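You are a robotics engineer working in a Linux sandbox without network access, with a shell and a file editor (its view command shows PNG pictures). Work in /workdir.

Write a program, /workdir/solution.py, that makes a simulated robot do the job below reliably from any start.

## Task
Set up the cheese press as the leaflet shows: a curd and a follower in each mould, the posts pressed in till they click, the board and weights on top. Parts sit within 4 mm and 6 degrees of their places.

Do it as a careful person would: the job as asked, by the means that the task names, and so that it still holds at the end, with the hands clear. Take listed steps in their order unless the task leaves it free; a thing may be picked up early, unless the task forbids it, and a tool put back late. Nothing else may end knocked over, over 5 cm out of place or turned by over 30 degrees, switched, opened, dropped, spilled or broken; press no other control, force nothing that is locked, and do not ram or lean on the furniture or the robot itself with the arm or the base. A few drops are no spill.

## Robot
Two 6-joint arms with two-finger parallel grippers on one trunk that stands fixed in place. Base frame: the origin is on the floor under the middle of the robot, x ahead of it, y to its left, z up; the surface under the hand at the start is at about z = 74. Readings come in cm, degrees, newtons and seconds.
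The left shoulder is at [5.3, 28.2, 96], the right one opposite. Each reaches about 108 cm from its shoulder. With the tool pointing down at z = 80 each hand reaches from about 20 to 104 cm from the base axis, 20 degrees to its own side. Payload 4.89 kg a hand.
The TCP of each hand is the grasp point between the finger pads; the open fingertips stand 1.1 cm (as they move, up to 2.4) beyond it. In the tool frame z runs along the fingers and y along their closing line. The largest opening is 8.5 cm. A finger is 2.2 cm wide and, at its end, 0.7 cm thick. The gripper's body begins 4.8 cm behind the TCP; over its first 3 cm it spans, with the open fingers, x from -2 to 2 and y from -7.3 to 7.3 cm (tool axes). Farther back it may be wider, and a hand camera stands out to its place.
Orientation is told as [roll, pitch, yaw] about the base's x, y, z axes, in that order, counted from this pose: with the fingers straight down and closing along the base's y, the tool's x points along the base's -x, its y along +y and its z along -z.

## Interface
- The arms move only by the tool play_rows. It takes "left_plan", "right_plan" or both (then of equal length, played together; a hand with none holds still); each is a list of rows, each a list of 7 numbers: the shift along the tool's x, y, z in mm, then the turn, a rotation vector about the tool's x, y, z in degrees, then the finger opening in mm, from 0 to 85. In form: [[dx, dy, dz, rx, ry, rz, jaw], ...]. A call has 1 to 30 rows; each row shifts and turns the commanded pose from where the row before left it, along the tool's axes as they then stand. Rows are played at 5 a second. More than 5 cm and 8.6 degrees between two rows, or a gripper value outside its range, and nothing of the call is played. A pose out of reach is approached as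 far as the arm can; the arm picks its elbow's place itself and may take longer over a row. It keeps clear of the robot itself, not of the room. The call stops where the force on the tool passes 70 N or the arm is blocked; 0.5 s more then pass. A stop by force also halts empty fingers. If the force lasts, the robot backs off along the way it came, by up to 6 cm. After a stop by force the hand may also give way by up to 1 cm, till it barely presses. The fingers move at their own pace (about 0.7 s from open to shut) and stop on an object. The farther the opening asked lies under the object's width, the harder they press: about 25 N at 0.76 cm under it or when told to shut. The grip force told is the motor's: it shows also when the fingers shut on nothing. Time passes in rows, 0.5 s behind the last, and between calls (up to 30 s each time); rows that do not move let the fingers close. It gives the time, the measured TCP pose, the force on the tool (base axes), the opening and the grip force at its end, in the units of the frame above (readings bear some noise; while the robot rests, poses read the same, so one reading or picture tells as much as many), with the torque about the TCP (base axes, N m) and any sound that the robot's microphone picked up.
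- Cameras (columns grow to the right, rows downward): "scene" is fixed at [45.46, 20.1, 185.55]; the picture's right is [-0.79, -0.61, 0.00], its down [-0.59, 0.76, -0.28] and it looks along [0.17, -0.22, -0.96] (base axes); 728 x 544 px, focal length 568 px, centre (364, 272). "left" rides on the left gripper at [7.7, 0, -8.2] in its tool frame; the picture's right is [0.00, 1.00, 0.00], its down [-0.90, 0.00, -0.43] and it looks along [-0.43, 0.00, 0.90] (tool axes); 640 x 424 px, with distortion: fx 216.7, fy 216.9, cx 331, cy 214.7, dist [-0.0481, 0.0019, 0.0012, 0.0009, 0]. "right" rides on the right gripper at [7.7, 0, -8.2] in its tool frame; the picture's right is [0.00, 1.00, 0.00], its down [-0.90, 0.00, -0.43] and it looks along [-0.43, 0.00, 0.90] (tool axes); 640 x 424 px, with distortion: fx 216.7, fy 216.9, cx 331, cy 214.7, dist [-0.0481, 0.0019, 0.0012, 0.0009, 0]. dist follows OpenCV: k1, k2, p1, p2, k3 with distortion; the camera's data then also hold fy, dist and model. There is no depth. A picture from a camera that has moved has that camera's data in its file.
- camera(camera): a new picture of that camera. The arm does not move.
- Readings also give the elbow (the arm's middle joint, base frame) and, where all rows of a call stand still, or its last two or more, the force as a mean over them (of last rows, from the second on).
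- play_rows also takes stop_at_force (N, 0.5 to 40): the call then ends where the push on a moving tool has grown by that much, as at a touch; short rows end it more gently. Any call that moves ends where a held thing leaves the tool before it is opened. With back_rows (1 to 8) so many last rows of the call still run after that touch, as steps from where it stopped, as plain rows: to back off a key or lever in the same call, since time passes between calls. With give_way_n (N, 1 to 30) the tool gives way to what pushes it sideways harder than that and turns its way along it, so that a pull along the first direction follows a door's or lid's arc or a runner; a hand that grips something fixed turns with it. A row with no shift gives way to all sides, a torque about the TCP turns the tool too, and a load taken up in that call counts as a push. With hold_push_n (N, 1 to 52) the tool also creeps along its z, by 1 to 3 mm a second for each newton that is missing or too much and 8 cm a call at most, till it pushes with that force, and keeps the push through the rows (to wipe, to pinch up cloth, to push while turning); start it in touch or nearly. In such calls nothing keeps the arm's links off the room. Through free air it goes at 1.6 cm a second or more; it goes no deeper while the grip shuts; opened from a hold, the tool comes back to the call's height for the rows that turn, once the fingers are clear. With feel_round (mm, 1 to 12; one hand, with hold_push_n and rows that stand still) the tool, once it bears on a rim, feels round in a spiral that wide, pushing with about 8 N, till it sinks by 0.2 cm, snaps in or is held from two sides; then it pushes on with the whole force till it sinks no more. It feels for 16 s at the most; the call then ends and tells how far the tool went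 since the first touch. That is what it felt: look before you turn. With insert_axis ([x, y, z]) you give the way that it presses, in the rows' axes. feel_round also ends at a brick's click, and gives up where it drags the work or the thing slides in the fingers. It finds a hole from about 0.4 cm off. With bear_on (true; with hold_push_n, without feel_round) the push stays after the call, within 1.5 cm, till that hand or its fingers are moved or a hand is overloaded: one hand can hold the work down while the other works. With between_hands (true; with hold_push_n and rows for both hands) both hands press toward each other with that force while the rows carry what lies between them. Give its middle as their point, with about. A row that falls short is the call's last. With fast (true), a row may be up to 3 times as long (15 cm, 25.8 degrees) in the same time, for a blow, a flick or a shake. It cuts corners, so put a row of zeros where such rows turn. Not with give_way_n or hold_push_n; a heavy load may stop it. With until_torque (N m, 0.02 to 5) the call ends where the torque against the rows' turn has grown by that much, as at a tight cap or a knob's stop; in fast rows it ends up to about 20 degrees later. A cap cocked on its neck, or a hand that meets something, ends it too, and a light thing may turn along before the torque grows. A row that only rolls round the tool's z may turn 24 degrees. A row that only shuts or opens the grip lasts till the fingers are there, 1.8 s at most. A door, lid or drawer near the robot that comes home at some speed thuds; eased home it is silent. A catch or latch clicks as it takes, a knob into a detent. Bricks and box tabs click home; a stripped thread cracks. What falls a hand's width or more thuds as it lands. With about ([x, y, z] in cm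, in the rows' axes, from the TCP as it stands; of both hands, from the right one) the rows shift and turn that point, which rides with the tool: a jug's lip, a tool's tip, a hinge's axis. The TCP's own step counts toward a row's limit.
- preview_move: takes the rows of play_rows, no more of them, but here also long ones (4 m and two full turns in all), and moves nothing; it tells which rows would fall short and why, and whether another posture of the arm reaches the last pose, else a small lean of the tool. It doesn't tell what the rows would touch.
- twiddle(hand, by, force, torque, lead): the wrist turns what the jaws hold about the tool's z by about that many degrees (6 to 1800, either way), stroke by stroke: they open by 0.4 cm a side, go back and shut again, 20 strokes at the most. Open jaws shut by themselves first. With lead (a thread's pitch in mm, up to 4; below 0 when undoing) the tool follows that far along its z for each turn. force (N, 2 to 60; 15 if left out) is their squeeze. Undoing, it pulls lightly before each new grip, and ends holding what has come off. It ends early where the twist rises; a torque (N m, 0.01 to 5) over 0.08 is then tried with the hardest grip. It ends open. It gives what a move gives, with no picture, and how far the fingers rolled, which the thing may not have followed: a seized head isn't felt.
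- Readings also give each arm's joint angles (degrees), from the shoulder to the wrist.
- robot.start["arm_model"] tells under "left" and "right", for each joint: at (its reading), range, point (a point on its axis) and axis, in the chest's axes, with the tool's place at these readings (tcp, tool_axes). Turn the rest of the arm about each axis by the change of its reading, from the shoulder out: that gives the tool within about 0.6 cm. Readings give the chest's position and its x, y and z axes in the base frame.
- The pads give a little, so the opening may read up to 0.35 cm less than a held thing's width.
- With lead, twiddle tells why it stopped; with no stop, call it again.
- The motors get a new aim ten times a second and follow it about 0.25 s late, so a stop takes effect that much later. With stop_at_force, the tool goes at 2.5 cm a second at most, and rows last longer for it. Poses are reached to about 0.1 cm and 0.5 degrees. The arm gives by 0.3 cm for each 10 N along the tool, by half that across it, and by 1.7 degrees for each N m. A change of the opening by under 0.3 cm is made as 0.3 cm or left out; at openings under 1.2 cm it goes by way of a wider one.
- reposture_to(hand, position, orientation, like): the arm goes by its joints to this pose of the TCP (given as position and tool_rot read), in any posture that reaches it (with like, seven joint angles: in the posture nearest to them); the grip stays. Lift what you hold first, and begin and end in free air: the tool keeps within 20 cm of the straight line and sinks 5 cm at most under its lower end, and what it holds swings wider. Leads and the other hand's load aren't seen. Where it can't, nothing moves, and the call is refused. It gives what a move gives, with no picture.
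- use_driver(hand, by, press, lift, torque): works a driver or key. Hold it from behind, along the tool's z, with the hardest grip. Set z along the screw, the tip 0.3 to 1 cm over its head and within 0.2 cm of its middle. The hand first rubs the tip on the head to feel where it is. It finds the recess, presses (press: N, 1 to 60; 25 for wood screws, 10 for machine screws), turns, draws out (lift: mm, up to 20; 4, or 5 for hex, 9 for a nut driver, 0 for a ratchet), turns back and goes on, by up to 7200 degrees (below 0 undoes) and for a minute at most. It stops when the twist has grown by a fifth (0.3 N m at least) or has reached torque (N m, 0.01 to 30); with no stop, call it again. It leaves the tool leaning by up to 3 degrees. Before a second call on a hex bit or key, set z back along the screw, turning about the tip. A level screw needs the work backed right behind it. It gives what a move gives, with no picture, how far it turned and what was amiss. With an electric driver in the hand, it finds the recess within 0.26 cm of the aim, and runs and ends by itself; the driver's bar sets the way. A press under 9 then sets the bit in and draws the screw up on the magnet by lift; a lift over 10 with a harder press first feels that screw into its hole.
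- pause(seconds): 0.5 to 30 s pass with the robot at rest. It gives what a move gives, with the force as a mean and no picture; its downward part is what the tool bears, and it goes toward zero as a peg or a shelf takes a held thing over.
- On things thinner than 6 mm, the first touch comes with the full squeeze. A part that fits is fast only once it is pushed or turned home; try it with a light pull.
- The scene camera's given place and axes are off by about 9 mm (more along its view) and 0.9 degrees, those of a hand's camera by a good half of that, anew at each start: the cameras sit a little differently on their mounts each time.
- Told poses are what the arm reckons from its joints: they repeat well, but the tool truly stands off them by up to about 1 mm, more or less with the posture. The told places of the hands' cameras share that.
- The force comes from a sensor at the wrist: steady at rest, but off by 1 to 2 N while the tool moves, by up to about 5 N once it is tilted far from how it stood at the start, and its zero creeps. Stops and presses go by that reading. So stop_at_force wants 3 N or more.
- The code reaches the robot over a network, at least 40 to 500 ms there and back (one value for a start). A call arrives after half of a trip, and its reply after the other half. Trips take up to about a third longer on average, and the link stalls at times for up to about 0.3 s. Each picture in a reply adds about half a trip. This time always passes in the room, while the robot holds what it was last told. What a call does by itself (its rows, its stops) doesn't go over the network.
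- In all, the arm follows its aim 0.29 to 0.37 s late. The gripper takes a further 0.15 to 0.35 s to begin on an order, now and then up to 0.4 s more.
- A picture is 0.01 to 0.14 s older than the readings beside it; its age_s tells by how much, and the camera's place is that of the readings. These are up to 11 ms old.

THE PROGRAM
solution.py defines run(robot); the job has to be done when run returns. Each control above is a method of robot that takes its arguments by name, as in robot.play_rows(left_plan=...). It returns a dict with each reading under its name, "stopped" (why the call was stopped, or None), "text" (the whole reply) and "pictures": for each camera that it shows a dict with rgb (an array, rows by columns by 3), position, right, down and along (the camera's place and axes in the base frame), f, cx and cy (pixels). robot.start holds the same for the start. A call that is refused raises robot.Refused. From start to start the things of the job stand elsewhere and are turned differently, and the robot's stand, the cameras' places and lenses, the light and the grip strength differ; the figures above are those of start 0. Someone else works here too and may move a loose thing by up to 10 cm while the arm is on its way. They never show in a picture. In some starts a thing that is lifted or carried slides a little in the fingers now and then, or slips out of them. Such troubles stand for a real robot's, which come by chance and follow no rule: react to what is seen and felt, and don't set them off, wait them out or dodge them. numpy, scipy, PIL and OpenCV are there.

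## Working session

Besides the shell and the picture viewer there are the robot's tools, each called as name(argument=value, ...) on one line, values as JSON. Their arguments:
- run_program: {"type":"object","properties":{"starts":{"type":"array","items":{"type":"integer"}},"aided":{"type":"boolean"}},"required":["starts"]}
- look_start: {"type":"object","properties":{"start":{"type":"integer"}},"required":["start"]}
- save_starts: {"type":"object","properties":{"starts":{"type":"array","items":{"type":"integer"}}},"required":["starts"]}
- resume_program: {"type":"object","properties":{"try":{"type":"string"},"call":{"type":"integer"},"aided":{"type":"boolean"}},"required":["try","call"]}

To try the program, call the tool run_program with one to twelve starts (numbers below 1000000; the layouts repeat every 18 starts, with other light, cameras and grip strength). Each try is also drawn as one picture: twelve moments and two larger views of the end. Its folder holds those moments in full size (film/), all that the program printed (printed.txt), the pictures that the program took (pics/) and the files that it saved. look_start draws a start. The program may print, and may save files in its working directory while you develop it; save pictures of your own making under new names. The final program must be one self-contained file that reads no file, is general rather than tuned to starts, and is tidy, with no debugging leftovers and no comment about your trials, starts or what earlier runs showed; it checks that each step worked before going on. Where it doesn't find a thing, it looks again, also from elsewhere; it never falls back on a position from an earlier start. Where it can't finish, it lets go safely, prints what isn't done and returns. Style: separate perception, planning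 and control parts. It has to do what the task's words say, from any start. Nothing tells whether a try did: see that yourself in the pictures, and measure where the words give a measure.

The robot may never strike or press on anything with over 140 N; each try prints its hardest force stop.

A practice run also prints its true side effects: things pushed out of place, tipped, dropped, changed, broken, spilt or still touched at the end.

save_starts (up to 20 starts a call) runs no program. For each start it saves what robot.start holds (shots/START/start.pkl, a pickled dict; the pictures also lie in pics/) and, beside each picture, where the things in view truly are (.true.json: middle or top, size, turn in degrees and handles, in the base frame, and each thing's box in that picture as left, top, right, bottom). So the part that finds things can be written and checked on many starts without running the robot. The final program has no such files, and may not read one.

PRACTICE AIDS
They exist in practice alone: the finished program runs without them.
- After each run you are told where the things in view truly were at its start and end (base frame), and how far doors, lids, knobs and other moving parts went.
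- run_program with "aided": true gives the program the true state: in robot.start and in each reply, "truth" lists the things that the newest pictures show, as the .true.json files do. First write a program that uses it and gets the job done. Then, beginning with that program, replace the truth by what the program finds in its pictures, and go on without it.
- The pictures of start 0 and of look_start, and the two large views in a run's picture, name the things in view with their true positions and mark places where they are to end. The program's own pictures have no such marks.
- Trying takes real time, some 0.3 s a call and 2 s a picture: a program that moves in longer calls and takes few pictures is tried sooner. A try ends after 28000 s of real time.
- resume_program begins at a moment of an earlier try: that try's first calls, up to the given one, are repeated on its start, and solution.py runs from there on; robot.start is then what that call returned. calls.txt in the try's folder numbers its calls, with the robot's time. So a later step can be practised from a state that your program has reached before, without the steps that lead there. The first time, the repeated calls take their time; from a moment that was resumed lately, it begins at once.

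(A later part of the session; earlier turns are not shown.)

```bash
cd /workdir && md5sum solution.py dev/solution_v048.py && tail -n 30 solution.py && ls
```

```text
a25dacd4c4b8b1f9b0ccb90db399a094  solution.py
a25dacd4c4b8b1f9b0ccb90db399a094  dev/solution_v048.py
    def build(self):
        self.insist(self.survey)
        for hand in self.hands.values():
            base_pose = self.insist(self.calibrate, hand)
        self.bench.base.thing.pose, self.doubt = base_pose, 0.0
        self.bench.seats = press_seats(self.bench.base)
        for seat in self.bench.seats:
            self.insist(self.fill, seat)

    def withdraw(self):
        self.let_go()
        for hand in self.hands.values():
            self.park(hand)

    def report(self):
        seats = self.bench.seats if self.bench else []
        left = [seat.shape.name for seat in seats if seat not in self.done]
        if seats and not left:
            return "The cheese press is set up."
        return f"Not done: {', '.join(left) or 'any part of the press'}."


def run(robot):
    job = Job(robot)
    for stage in (job.build, job.withdraw):
        try:
            stage()
        except Trouble as trouble:
            print(f"Stopped: {trouble}.")
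    print(job.report())
build.sh
dev
lg
lq
mont.py
pics
runs
shots
solution.py
src
src_v1
start0
tr.py
```

run_program(starts=[4000,4001,4002,4003,4004,4005,4006,4007,4008,4009,4010,4011])

```text
start 4000: the program ran to its end; ended at 803 s after 387 calls; force stops 0; side effects: none; picture: runs/048_start4000/film.png
truly, at the start (base frame, cm): cheese press base middle [65.3, 2.2, 75.8], turned -176.0 degrees; drip pan middle [89.1, -36.4, 75.0], turned 4.0 degrees; cheese mould middle [87.9, -1.4, 77.3], turned 97.0 degrees; curd round middle [76.8, -13.8, 76.0], turned 25.0 degrees; follower middle [67.9, -35.8, 76.9], turned -172.0 degrees; cheese mould middle [77.0, -50.1, 77.3], turned -169.0 degrees; curd round middle [70.1, -24.4, 76.0], turned 178.0 degrees; follower middle [57.7, -37.0, 76.9], turned -27.0 degrees; pressing board middle [68.5, 27.0, 76.4], turned -90.0 degrees; iron weight middle [56.3, 38.6, 75.3], turned -109.0 degrees; iron weight middle [53.7, 20.7, 75.3], turned -136.0 degrees; iron weight middle [83.3, 8.4, 75.3], turned 85.0 degrees; press post middle [80.7, 32.6, 83.1], turned -75.0 degrees; press post middle [82.0, 27.8, 83.1], turned -75.0 degrees; press post middle [83.3, 22.9, 83.1], turned -75.0 degrees; press post middle [84.6, 18.1, 83.1], turned -75.0 degrees
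truly, at the end (base frame, cm): cheese press base middle [65.3, 2.2, 75.8], turned -176.0 degrees; drip pan middle [65.1, 4.5, 78.0], turned -176.0 degrees; cheese mould middle [61.5, 2.0, 80.7], turned 99.0 degrees; follower middle [69.1, 2.5, 84.7], turned -166.0 degrees; cheese mould middle [69.1, 2.6, 80.7], turned -164.0 degrees; follower middle [61.4, 2.1, 84.7], turned -21.0 degrees; pressing board middle [65.4, 2.3, 90.0], turned -176.0 degrees; iron weight middle [71.5, 2.7, 90.3], turned -104.0 degrees; iron weight middle [65.3, 2.2, 90.3], turned -132.0 degrees; iron weight middle [59.3, 1.8, 90.3], turned -123.0 degrees; press post middle [55.2, 6.1, 83.6], turned -86.0 degrees; press post middle [55.8, -2.9, 83.6], turned -56.0 degrees; press post middle [74.8, 7.4, 83.6], turned -41.0 degrees; press post middle [75.4, -1.6, 83.6], turned -40.0 degrees
The cheese press is set up.

start 4001: the program ran to its end; ended at 863 s after 428 calls; force stops 0; side effects: none; picture: runs/048_start4001/film.png
truly, at the start (base frame, cm): cheese press base middle [73.3, 7.5, 75.8], turned 171.0 degrees; drip pan middle [94.4, -28.6, 75.0], turned 38.0 degrees; cheese mould middle [54.4, 3.9, 77.3], turned -56.0 degrees; curd round middle [51.1, -12.1, 76.5], turned -10.0 degrees; follower middle [81.6, -11.6, 76.9], turned 55.0 degrees; cheese mould middle [67.4, -26.7, 77.3], turned 66.0 degrees; curd round middle [67.9, -9.6, 76.0], turned -39.0 degrees; follower middle [68.1, -50.0, 76.9], turned 65.0 degrees; pressing board middle [68.9, 34.7, 76.4], turned -93.0 degrees; iron weight middle [93.5, 40.1, 75.3], turned -163.0 degrees; iron weight middle [52.7, 14.2, 75.3], turned -26.0 degrees; iron weight middle [57.0, 25.4, 75.3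], turned 92.0 degrees; press post middle [81.4, 43.8, 83.1], turned -92.0 degrees; press post middle [81.2, 38.8, 83.1], turned -92.0 degrees; press post middle [81.1, 33.8, 83.1], turned -92.0 degrees; press post middle [80.9, 28.9, 83.1], turned -92.0 degrees
truly, at the end (base frame, cm): cheese press base middle [73.3, 7.5, 75.8], turned 171.0 degrees; drip pan middle [73.7, 9.8, 78.0], turned 171.0 degrees; cheese mould middle [77.1, 6.8, 80.7], turned -49.0 degrees; follower middle [77.1, 6.8, 84.7], turned 56.0 degrees; cheese mould middle [69.5, 8.1, 80.7], turned 75.0 degrees; follower middle [69.5, 8.1, 84.7], turned 70.0 degrees; pressing board middle [73.3, 7.5, 90.0], turned 171.0 degrees; iron weight middle [67.3, 8.5, 90.3], turned -173.0 degrees; iron weight middle [73.2, 7.5, 90.3], turned -32.0 degrees; iron weight middle [79.2, 6.5, 90.3], turned 79.0 degrees; press post middle [62.9, 4.6, 83.6], turned -99.0 degrees; press post middle [64.4, 13.5, 83.6], turned -37.0 degrees; press post middle [82.3, 1.4, 83.6], turned -36.0 degrees; press post middle [83.7, 10.3, 83.6], turned -176.0 degrees
Trouble: a move was stopped in row 9 (left hand): the held thing left the tool; the commanded pose is now the measured one.
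The cheese press is set up.

start 4002: the program ran to its end; ended at 652 s after 377 calls; force stops 0; side effects: none; picture: runs/048_start4002/film.png
truly, at the start (base frame, cm): cheese press base middle [81.2, 3.9, 75.8], turned -96.0 degrees; drip pan middle [98.6, -21.2, 75.0], turned -82.0 degrees; cheese mould middle [95.4, -5.2, 77.3], turned 92.0 degrees; curd round middle [68.0, -28.2, 76.0], turned 165.0 degrees; follower middle [81.2, -39.4, 76.9], turned 165.0 degrees; cheese mould middle [85.6, -24.7, 77.3], turned 65.0 degrees; curd round middle [71.8, -36.7, 76.0], turned 84.0 degrees; follower middle [90.9, -36.7, 76.9], turned -175.0 degrees; pressing board middle [79.6, 41.4, 76.4], turned -90.0 degrees; iron weight middle [65.2, 28.2, 75.3], turned -4.0 degrees; iron weight middle [64.9, 0.2, 75.3], turned -21.0 degrees; iron weight middle [66.0, 18.9, 75.3], turned 151.0 degrees; press post middle [93.2, 42.9, 83.1], turned -86.0 degrees; press post middle [93.5, 37.9, 83.1], turned -86.0 degrees; press post middle [93.9, 32.9, 83.1], turned -86.0 degrees; press post middle [94.2, 28.0, 83.1], turned -86.0 degrees
truly, at the end (base frame, cm): cheese press base middle [81.2, 3.9, 75.8], turned -96.0 degrees; drip pan middle [78.9, 4.1, 78.0], turned -96.0 degrees; cheese mould middle [80.8, 0.1, 80.7], turned 134.0 degrees; cheese mould middle [81.6, 7.7, 80.7], turned 88.0 degrees; follower middle [81.6, 7.7, 84.7], turned -167.0 degrees; pressing board middle [81.4, 3.8, 90.0], turned -96.0 degrees; iron weight middle [82.0, 9.9, 90.3], turned -56.0 degrees; iron weight middle [80.8, -2.2, 90.3], turned 35.0 degrees; iron weight middle [81.4, 3.8, 90.3], turned 114.0 degrees; press post middle [86.7, 13.2, 83.6],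 turned -65.0 degrees; press post middle [84.7, -6.3, 83.6], turned -66.0 degrees; press post middle [77.8, 14.1, 83.6], turned -65.0 degrees; press post middle [75.8, -5.4, 83.6], turned -96.0 degrees
The cheese press is set up.

start 4003: the program ran to its end; ended at 789 s after 394 calls; force stops 0; side effects: none; picture: runs/048_start4003/film.png
truly, at the start (base frame, cm): cheese press base middle [64.4, -0.1, 75.8], turned 174.0 degrees; drip pan middle [72.5, -27.8, 75.0], turned -76.0 degrees; cheese mould middle [56.5, -20.0, 77.3], turned -22.0 degrees; curd round middle [44.2, -27.4, 76.8], turned 95.0 degrees; follower middle [50.6, -44.6, 76.9], turned -108.0 degrees; cheese mould middle [67.1, -43.6, 77.3], turned -18.0 degrees; curd round middle [44.4, -9.4, 76.0], turned -142.0 degrees; follower middle [58.8, -30.1, 76.9], turned -172.0 degrees; pressing board middle [63.5, 22.0, 76.4], turned -87.0 degrees; iron weight middle [44.4, 45.9, 75.3], turned -99.0 degrees; iron weight middle [44.0, 36.4, 75.3], turned 94.0 degrees; iron weight middle [46.7, 21.2, 75.3], turned 132.0 degrees; press post middle [76.0, 30.0, 83.1], turned -91.0 degrees; press post middle [76.0, 25.0, 83.1], turned -91.0 degrees; press post middle [75.9, 20.0, 83.1], turned -91.0 degrees; press post middle [75.8, 15.0, 83.1], turned -91.0 degrees
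truly, at the end (base frame, cm): cheese press base middle [56.6, 0.5, 75.8], turned 174.0 degrees; drip pan middle [56.9, 2.8, 78.0], turned 174.0 degrees; cheese mould middle [60.5, 0.0, 80.7], turned -13.0 degrees; follower middle [52.9, 0.8, 84.7], turned -98.0 degrees; cheese mould middle [53.0, 0.8, 80.7], turned -13.0 degrees; follower middle [60.5, 0.0, 84.7], turned -164.0 degrees; pressing board middle [56.6, 0.5, 90.0], turned -6.0 degrees; iron weight middle [50.5, 1.2, 90.3], turned -105.0 degrees; iron weight middle [62.6, -0.1, 90.3], turned 87.0 degrees; iron weight middle [56.5, 0.5, 90.3], turned 125.0 degrees; press post middle [66.9, 3.9, 83.6], turned 173.0 degrees; press post middle [46.4, -2.9, 83.6], turned -95.0 degrees; press post middle [47.4, 6.1, 83.6], turned -66.0 degrees; press post middle [65.9, -5.1, 83.6], turned -51.0 degrees
Trouble: the views of the base do not agree.
The cheese press is set up.

start 4004: the program ran to its end; ended at 683 s after 378 calls; force stops 0; side effects: none; picture: runs/048_start4004/film.png
truly, at the start (base frame, cm): cheese press base middle [68.8, -6.2, 75.8], turned 69.0 degrees; drip pan middle [86.1, -32.3, 75.0], turned -77.0 degrees; cheese mould middle [67.8, -26.3, 77.3], turned -65.0 degrees; curd round middle [49.3, -19.7, 76.8], turned 42.0 degrees; follower middle [59.2, -45.0, 76.9], turned 4.0 degrees; cheese mould middle [69.9, -37.9, 77.3], turned -124.0 degrees; curd round middle [64.1, -54.9, 76.0], turned -137.0 degrees; follower middle [51.3, -40.3, 76.9], turned -88.0 degrees; pressing board middle [60.9, 24.8, 76.4], turned -90.0 degrees; iron weight middle [49.3, 14.3, 75.3], turned -110.0 degrees; iron weight middle [61.8, 46.4, 75.3], turned 28.0 degrees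; iron weight middle [52.0, -8.9, 75.3], turned 139.0 degrees; press post middle [80.0, 32.1, 83.1], turned -108.0 degrees; press post middle [78.4, 27.3, 83.1], turned -108.0 degrees; press post middle [76.9, 22.6, 83.1], turned -108.0 degrees; press post middle [75.3, 17.8, 83.1], turned -108.0 degrees
truly, at the end (base frame, cm): cheese press base middle [68.8, -6.2, 75.8], turned 69.0 degrees; drip pan middle [71.0, -7.0, 78.0], turned 69.0 degrees; cheese mould middle [70.1, -2.7, 80.7], turned -85.0 degrees; follower middle [67.5, -9.8, 84.7], turned 10.0 degrees; cheese mould middle [67.5, -9.8, 80.7], turned -86.0 degrees; pressing board middle [68.9, -6.3, 90.0], turned -111.0 degrees; iron weight middle [66.7, -12.0, 90.3], turned -87.0 degrees; iron weight middle [71.0, -0.6, 90.3], turned 81.0 degrees; iron weight middle [68.8, -6.2, 90.3], turned 147.0 degrees; press post middle [76.5, 1.3, 83.6], turned 174.0 degrees; press post middle [69.5, -17.0, 83.6], turned 159.0 degrees; press post middle [68.1, 4.5, 83.6], turned 173.0 degrees; press post middle [61.1, -13.8, 83.6], turned -126.0 degrees
The cheese press is set up.

start 4005: the program ran to its end; ended at 737 s after 377 calls; force stops 0; side effects: none; picture: runs/048_start4005/film.png
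truly, at the start (base frame, cm): cheese press base middle [72.7, -0.4, 75.8], turned -110.0 degrees; drip pan middle [73.5, -26.9, 75.0], turned 170.0 degrees; cheese mould middle [56.6, 8.4, 77.3], turned -92.0 degrees; curd round middle [47.5, -38.1, 76.0], turned -144.0 degrees; follower middle [60.5, -19.8, 76.9], turned -5.0 degrees; cheese mould middle [53.1, -51.6, 77.3], turned 87.0 degrees; curd round middle [49.8, -22.6, 76.8], turned -139.0 degrees; follower middle [63.1, -39.4, 76.9], turned -81.0 degrees; pressing board middle [63.5, 27.0, 76.4], turned -90.0 degrees; iron weight middle [84.7, 37.7, 75.3], turned -114.0 degrees; iron weight middle [54.5, 44.3, 75.3], turned 163.0 degrees; iron weight middle [50.9, 17.0, 75.3], turned 57.0 degrees; press post middle [75.8, 35.7, 83.1], turned -90.0 degrees; press post middle [75.8, 30.7, 83.1], turned -90.0 degrees; press post middle [75.7, 25.7, 83.1], turned -90.0 degrees; press post middle [75.7, 20.7, 83.1], turned -90.0 degrees
truly, at the end (base frame, cm): cheese press base middle [72.7, -0.4, 75.8], turned -110.0 degrees; drip pan middle [70.5, 0.4, 78.0], turned -110.0 degrees; cheese mould middle [74.0, 3.2, 80.7], turned -98.0 degrees; cheese mould middle [71.3, -4.0, 80.7], turned 143.0 degrees; follower middle [71.4, -4.0, 84.7], turned -72.0 degrees; pressing board middle [72.6, -0.4, 90.0], turned -110.0 degrees; iron weight middle [70.5, -6.1, 90.3], turned -91.0 degrees; iron weight middle [74.7, 5.3, 90.3], turned -141.0 degrees; iron weight middle [72.6, -0.4, 90.3], turned 51.0 degrees; press post middle [65.0, -8.0, 83.6], turned -95.0 degrees; press post middle [71.8, 10.4, 83.6], turned -51.0 degrees; press post middle [73.5, -11.1, 83.6], turned -64.0 degrees; press post middle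 [80.3, 7.3, 83.6], turned -50.0 degrees
The cheese press is set up.

start 4006: the program ran to its end; ended at 883 s after 481 calls; force stops 0; side effects: none; picture: runs/048_start4006/film.png
truly, at the start (base frame, cm): cheese press base middle [81.0, -0.4, 75.8], turned 90.0 degrees; drip pan middle [80.7, -27.2, 75.0], turned 169.0 degrees; cheese mould middle [57.4, -45.0, 77.3], turned -80.0 degrees; curd round middle [58.8, -1.6, 76.0], turned 64.0 degrees; follower middle [56.0, -34.0, 76.9], turned 85.0 degrees; cheese mould middle [81.0, -44.0, 77.3], turned 20.0 degrees; curd round middle [64.6, -26.1, 76.6], turned 155.0 degrees; follower middle [67.0, -44.2, 76.9], turned -97.0 degrees; pressing board middle [77.9, 32.2, 76.4], turned 97.0 degrees; iron weight middle [60.5, 42.2, 75.3], turned 159.0 degrees; iron weight middle [61.9, 7.6, 75.3], turned 171.0 degrees; iron weight middle [58.7, 29.0, 75.3], turned -163.0 degrees; press post middle [91.1, 36.8, 83.1], turned -91.0 degrees; press post middle [91.1, 31.8, 83.1], turned -91.0 degrees; press post middle [91.0, 26.8, 83.1], turned -91.0 degrees; press post middle [90.9, 21.8, 83.1], turned -91.0 degrees
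truly, at the end (base frame, cm): cheese press base middle [81.0, -0.4, 75.8], turned 90.0 degrees; drip pan middle [83.4, -0.3, 78.0], turned 90.0 degrees; pressing board middle [80.9, -0.4, 90.0], turned 90.0 degrees; iron weight middle [80.9, 5.7, 90.3], turned 54.0 degrees; iron weight middle [80.9, -6.5, 90.3], turned -141.0 degrees; iron weight middle [80.9, -0.4, 90.3], turned -156.0 degrees; press post middle [76.5, -10.2, 83.6], turned -89.0 degrees; press post middle [76.5, 9.4, 83.6], turned -105.0 degrees; press post middle [85.5, 9.4, 83.6], turned -44.0 degrees; press post middle [85.5, -10.2, 83.6], turned -152.0 degrees
Trouble: the curd is not where it was seen.
Trouble: a move was stopped in row 17 (left hand): the held thing left the tool; the commanded pose is now the measured one.
The cheese press is set up.

start 4007: the program ran to its end; ended at 863 s after 377 calls; force stops 0; side effects: none; picture: runs/048_start4007/film.png
truly, at the start (base frame, cm): cheese press base middle [76.4, -16.3, 75.8], turned 98.0 degrees; drip pan middle [88.0, -49.3, 75.0], turned 120.0 degrees; cheese mould middle [70.6, -34.5, 77.3], turned 98.0 degrees; curd round middle [60.9, -11.6, 76.0], turned -125.0 degrees; follower middle [54.9, -54.1, 76.9], turned -40.0 degrees; cheese mould middle [68.1, -48.1, 77.3], turned -86.0 degrees; curd round middle [59.4, -21.9, 76.0], turned 88.0 degrees; follower middle [73.4, -66.0, 76.9], turned 110.0 degrees; pressing board middle [70.0, 13.4, 76.4], turned -100.0 degrees; iron weight middle [54.7, 19.7, 75.3], turned -83.0 degrees; iron weight middle [67.1, 34.4, 75.3], turned 101.0 degrees; iron weight middle [55.3, 1.0, 75.3], turned 27.0 degrees; press post middle [83.7, 22.3, 83.1],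 turned -91.0 degrees; press post middle [83.6, 17.3, 83.1], turned -91.0 degrees; press post middle [83.5, 12.3, 83.1], turned -91.0 degrees; press post middle [83.4, 7.3, 83.1], turned -91.0 degrees
truly, at the end (base frame, cm): cheese press base middle [76.4, -16.3, 75.8], turned 98.0 degrees; drip pan middle [78.7, -15.9, 78.0], turned 99.0 degrees; cheese mould middle [75.9, -12.6, 80.7], turned 151.0 degrees; follower middle [75.9, -12.6, 84.7], turned 123.0 degrees; pressing board middle [76.3, -16.2, 90.0], turned -82.0 degrees; iron weight middle [77.2, -22.3, 90.3], turned -33.0 degrees; iron weight middle [75.4, -10.2, 90.3], turned 19.0 degrees; iron weight middle [76.3, -16.2, 90.3], turned 35.0 degrees; press post middle [79.4, -6.0, 83.6], turned -81.0 degrees; press post middle [70.5, -7.3, 83.6], turned -97.0 degrees; press post middle [73.3, -26.7, 83.6], turned -97.0 degrees; press post middle [82.2, -25.4, 83.6], turned -111.0 degrees
The cheese press is set up.

start 4008: the program ran to its end; ended at 733 s after 385 calls; force stops 0; side effects: none; picture: runs/048_start4008/film.png
truly, at the start (base frame, cm): cheese press base middle [75.2, 5.1, 75.8], turned -11.0 degrees; drip pan middle [84.4, -33.3, 75.0], turned 111.0 degrees; cheese mould middle [54.2, 7.0, 77.3], turned 140.0 degrees; curd round middle [75.6, -12.3, 76.0], turned 138.0 degrees; follower middle [65.7, -30.4, 76.9], turned 132.0 degrees; cheese mould middle [67.0, -47.0, 77.3], turned -150.0 degrees; curd round middle [54.2, -30.9, 76.0], turned 177.0 degrees; follower middle [56.4, -44.6, 76.9], turned 80.0 degrees; pressing board middle [68.0, 31.0, 76.4], turned -90.0 degrees; iron weight middle [54.6, 33.9, 75.3], turned 158.0 degrees; iron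 weight middle [57.2, 25.0, 75.3], turned 0.0 degrees; iron weight middle [77.3, 49.4, 75.3], turned 166.0 degrees; press post middle [86.3, 36.4, 83.1], turned -99.0 degrees; press post middle [85.6, 31.4, 83.1], turned -99.0 degrees; press post middle [84.8, 26.5, 83.1], turned -99.0 degrees; press post middle [84.1, 21.5, 83.1], turned -99.0 degrees
truly, at the end (base frame, cm): cheese press base middle [75.2, 5.1, 75.8], turned -11.0 degrees; drip pan middle [74.8, 2.8, 78.0], turned -11.0 degrees; cheese mould middle [78.9, 4.3, 80.7], turned 143.0 degrees; follower middle [78.8, 4.2, 84.7], turned 135.0 degrees; cheese mould middle [71.5, 5.7, 80.7], turned -145.0 degrees; follower middle [71.5, 5.7, 84.7], turned 82.0 degrees; pressing board middle [75.1, 5.2, 90.0], turned -11.0 degrees; iron weight middle [69.1, 6.3, 90.3], turned 148.0 degrees; iron weight middle [75.1, 5.2, 90.3], turned -8.0 degrees; iron weight middle [81.1, 4.1, 90.3], turned 157.0 degrees; press post middle [85.7, 7.7, 83.6], turned -175.0 degrees; press post middle [84.0, -1.1, 83.6], turned -86.0 degrees; press post middle [66.4, 11.4, 83.6], turned -56.0 degrees; press post middle [64.7, 2.5, 83.6], turned -116.0 degrees
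The cheese press is set up.

start 4009: the program ran to its end; ended at 732 s after 371 calls; force stops 0; side effects: none; picture: runs/048_start4009/film.png
truly, at the start (base frame, cm): cheese press base middle [73.9, -5.1, 75.8], turned -93.0 degrees; drip pan middle [83.2, -41.3, 75.0], turned 29.0 degrees; cheese mould middle [57.0, 5.7, 77.3], turned -174.0 degrees; curd round middle [51.3, -17.7, 76.6], turned -51.0 degrees; follower middle [58.0, -42.3, 76.9], turned 113.0 degrees; cheese mould middle [78.0, -24.7, 77.3], turned 123.0 degrees; curd round middle [66.6, -37.0, 76.0], turned -161.0 degrees; follower middle [64.5, -57.0, 76.9], turned 143.0 degrees; pressing board middle [68.5, 22.0, 76.4], turned -90.0 degrees; iron weight middle [91.5, 33.3, 75.3], turned -113.0 degrees; iron weight middle [61.6, -8.3, 75.3], turned 178.0 degrees; iron weight middle [55.5, 31.3, 75.3], turned 146.0 degrees; press post middle [82.9, 27.2, 83.1], turned -102.0 degrees; press post middle [81.9, 22.3, 83.1], turned -102.0 degrees; press post middle [80.9, 17.4, 83.1], turned -102.0 degrees; press post middle [79.9, 12.5, 83.1], turned -102.0 degrees
truly, at the end (base frame, cm): cheese press base middle [73.9, -5.1, 75.8], turned -93.0 degrees; drip pan middle [71.7, -5.0, 78.0], turned -93.0 degrees; cheese mould middle [73.8, -9.0, 80.7], turned -175.0 degrees; cheese mould middle [74.3, -1.4, 80.7], turned -164.0 degrees; follower middle [74.3, -1.4, 84.7], turned 154.0 degrees; pressing board middle [73.9, -5.2, 90.0], turned -93.0 degrees; iron weight middle [74.2, 0.9, 90.3], turned 155.0 degrees; iron weight middle [73.6, -11.2, 90.3], turned -108.0 degrees; iron weight middle [73.9, -5.1, 90.3], turned 142.0 degrees; press post middle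 [78.9, 4.4, 83.6], turned 178.0 degrees; press post middle [70.0, 4.9, 83.6], turned -109.0 degrees; press post middle [68.9, -14.7, 83.6], turned -63.0 degrees; press post middle [77.9, -15.2, 83.6], turned -123.0 degrees
The cheese press is set up.

start 4010: the program ran to its end; ended at 928 s after 523 calls; force stops 0; side effects: none; picture: runs/048_start4010/film.png
truly, at the start (base frame, cm): cheese press base middle [90.9, -11.4, 75.8], turned -83.0 degrees; drip pan middle [103.2, -49.1, 75.0], turned 80.0 degrees; cheese mould middle [76.7, -8.0, 77.3], turned 107.0 degrees; curd round middle [79.4, -44.0, 76.0], turned -103.0 degrees; follower middle [91.5, -31.1, 76.9], turned 56.0 degrees; cheese mould middle [67.2, -50.2, 77.3], turned -103.0 degrees; curd round middle [68.6, -30.1, 76.8], turned 96.0 degrees; follower middle [89.8, -56.2, 76.9], turned 86.0 degrees; pressing board middle [78.2, 17.2, 76.4], turned -95.0 degrees; iron weight middle [65.4, 6.9, 75.3], turned 71.0 degrees; iron weight middle [64.0, -2.0, 75.3], turned -23.0 degrees; iron weight middle [66.6, -13.7, 75.3], turned -35.0 degrees; press post middle [90.5, 26.1, 83.1], turned -86.0 degrees; press post middle [90.9, 21.1, 83.1], turned -86.0 degrees; press post middle [91.2, 16.1, 83.1], turned -86.0 degrees; press post middle [91.6, 11.1, 83.1], turned -86.0 degrees
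truly, at the end (base frame, cm): cheese press base middle [90.9, -11.4, 75.8], turned -83.0 degrees; drip pan middle [88.7, -11.7, 78.0], turned -83.0 degrees; cheese mould middle [90.5, -7.6, 80.7], turned -113.0 degrees; follower middle [90.5, -7.6, 84.7], turned 87.0 degrees; pressing board middle [90.9, -11.5, 90.0], turned -83.0 degrees; iron weight middle [90.8, -11.5, 90.3], turned 92.0 degrees; iron weight middle [90.1, -5.5, 90.3], turned -5.0 degrees; iron weight middle [91.6, -17.5, 90.3], turned -129.0 degrees; press post middle [94.2, -1.2, 83.6], turned -97.0 degrees; press post middle [87.6, -21.7, 83.6], turned -97.0 degrees; press post middle [85.3, -2.3, 83.6], turned -101.0 degrees; press post middle [96.6, -20.6, 83.6], turned -132.0 degrees
Trouble: the follower has shifted in the fingers.
Trouble: the follower is not where it was seen.
Trouble: a move was stopped in row 11 (right hand): the held thing left the tool; the commanded pose is now the measured one.
The cheese press is set up.

start 4011: the program ran to its end; ended at 825 s after 401 calls; force stops 0; side effects: none; picture: runs/048_start4011/film.png
truly, at the start (base frame, cm): cheese press base middle [83.6, 4.1, 75.8], turned 3.0 degrees; drip pan middle [84.8, -26.6, 75.0], turned 177.0 degrees; cheese mould middle [67.5, -42.2, 77.3], turned 10.0 degrees; curd round middle [67.1, -9.9, 76.8], turned -140.0 degrees; follower middle [83.5, -39.2, 76.9], turned -120.0 degrees; cheese mould middle [98.7, -11.1, 77.3], turned -35.0 degrees; curd round middle [67.1, -33.5, 76.0], turned -67.0 degrees; follower middle [83.0, -8.9, 76.9], turned -142.0 degrees; pressing board middle [78.2, 27.7, 76.4], turned -94.0 degrees; iron weight middle [63.7, -0.5, 75.3],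 turned -134.0 degrees; iron weight middle [95.8, 46.5, 75.3], turned 8.0 degrees; iron weight middle [59.4, 9.0, 75.3], turned 142.0 degrees; press post middle [93.3, 31.4, 83.1], turned -95.0 degrees; press post middle [92.8, 26.4, 83.1], turned -95.0 degrees; press post middle [92.4, 21.4, 83.1], turned -95.0 degrees; press post middle [91.9, 16.4, 83.1], turned -95.0 degrees
truly, at the end (base frame, cm): cheese press base middle [88.8, 1.8, 75.8], turned 4.0 degrees; drip pan middle [88.9, -0.5, 78.0], turned 4.0 degrees; follower middle [84.8, 1.5, 84.7], turned -101.0 degrees; cheese mould middle [84.9, 1.4, 80.7], turned -29.0 degrees; pressing board middle [88.7, 1.7, 90.0], turned -176.0 degrees; iron weight middle [88.6, 1.8, 90.3], turned -133.0 degrees; iron weight middle [94.7, 2.2, 90.3], turned -20.0 degrees; iron weight middle [82.6, 1.3, 90.3], turned 145.0 degrees; press post middle [98.9, -2.0, 83.6], turned -56.0 degrees; press post middle [98.3, 7.0, 83.6], turned -56.0 degrees; press post middle [79.3, -3.4, 83.6], turned -71.0 degrees; press post middle [78.7, 5.6, 83.6], turned -101.0 degrees
Trouble: the views of the base do not agree.
The cheese press is set up.
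```

```bash
cd /workdir && cat dev/t64.py && python dev/t64.py 048 4000:65.3,2.2 4001:73.3,7.5 4002:81.2,3.9 4003:56.6,0.5 4004:68.8,-6.2 4005:72.7,-0.4 4006:81.0,-0.4 4007:76.4,-16.3 4008:75.2,5.1 4009:73.9,-5.1 4010:90.9,-11.4 4011:88.8,1.8 && head -n 25 runs/048_start4003/calls.txt | cut -c1-160 && ls runs/048_start4003/pics | head -n 30
```

```text
"""montage: both curds in the moulds / both followers on them. usage: t64.py RUN start:x,y ..."""
exec(open('/workdir/dev/P.py').read())
def sview(f):
    j=json.load(open(f[:-3]+'json'));j['rgb']=np.array(Image.open(f).convert('RGB'));return View(j,np.eye(4)),j['rgb']
ims=[]
for a in sys.argv[2:]:
    s,xy=a.split(':');xy=np.array([*map(float,xy.split(','))])
    F=sorted(glob.glob(f'runs/{sys.argv[1]}_start{s}/pics/*t.png'),key=lambda f:int(f.split('/')[-1].split('_')[0]));C=[]
    for f in F:
        j=json.load(open(f[:-3]+'json'));p=np.array(j['position'])
        if norm(p[:2]-xy)>20 or p[2]>118:continue
        v,rgb=sview(f);g=np.arange(10,-10,-.1)
        im=sample(rgb.astype('f4'),v.project(np.stack(np.meshgrid(xy[0]+g,xy[1]+g,[84.],indexing='ij'),-1)[:,:,0])).astype('u1')
        c=im[30:170,30:170].astype(int);C.append((im,((c[...,2]>c[...,0]+45)&(c[...,2]>c[...,1]+15)).mean(),p[2]))
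    k=next(i for i,c in enumerate(C) if c[1]>.03 and c[2]<106 and i>14)
    m=next((i for i in range(k+4,len(C)) if C[i][2]>106),k+5)
    for i in (k-1,m):
        im=np.ascontiguousarray(C[i][0]);cv2.putText(im,s,(2,14),0,.5,(255,255,0),1);ims.append(im)
sheet(ims,6)
1 3.4 s play_rows
2 7.5 s play_rows
3 7.9 s camera
4 16.1 s play_rows
5 16.4 s camera
6 20.5 s play_rows
7 20.8 s camera
8 25.1 s play_rows
9 25.4 s camera
10 29.7 s play_rows
11 29.9 s camera
12 34.0 s play_rows
13 34.3 s camera
14 37.8 s pause
15 39.1 s pause
16 40.4 s pause
17 42.5 s play_rows
18 43.8 s pause
19 45.1 s pause
20 46.4 s pause
21 51.5 s play_rows
22 51.8 s camera
23 59.7 s play_rows
24 60.0 s camera
25 64.1 s play_rows
000_left.json
000_left.png
000_right.json
000_right.png
000_scene.json
000_scene.png
004_scene.json
004_scene.png
007_left.json
007_left.png
009_left.json
009_left.png
012_left.json
012_left.png
014_left.json
014_left.png
017_left.json
017_left.png
029_scene.json
029_scene.png
032_left.json
032_left.png
034_left.json
034_left.png
037_left.json
037_left.png
039_left.json
039_left.png
042_left.json
042_left.png
```

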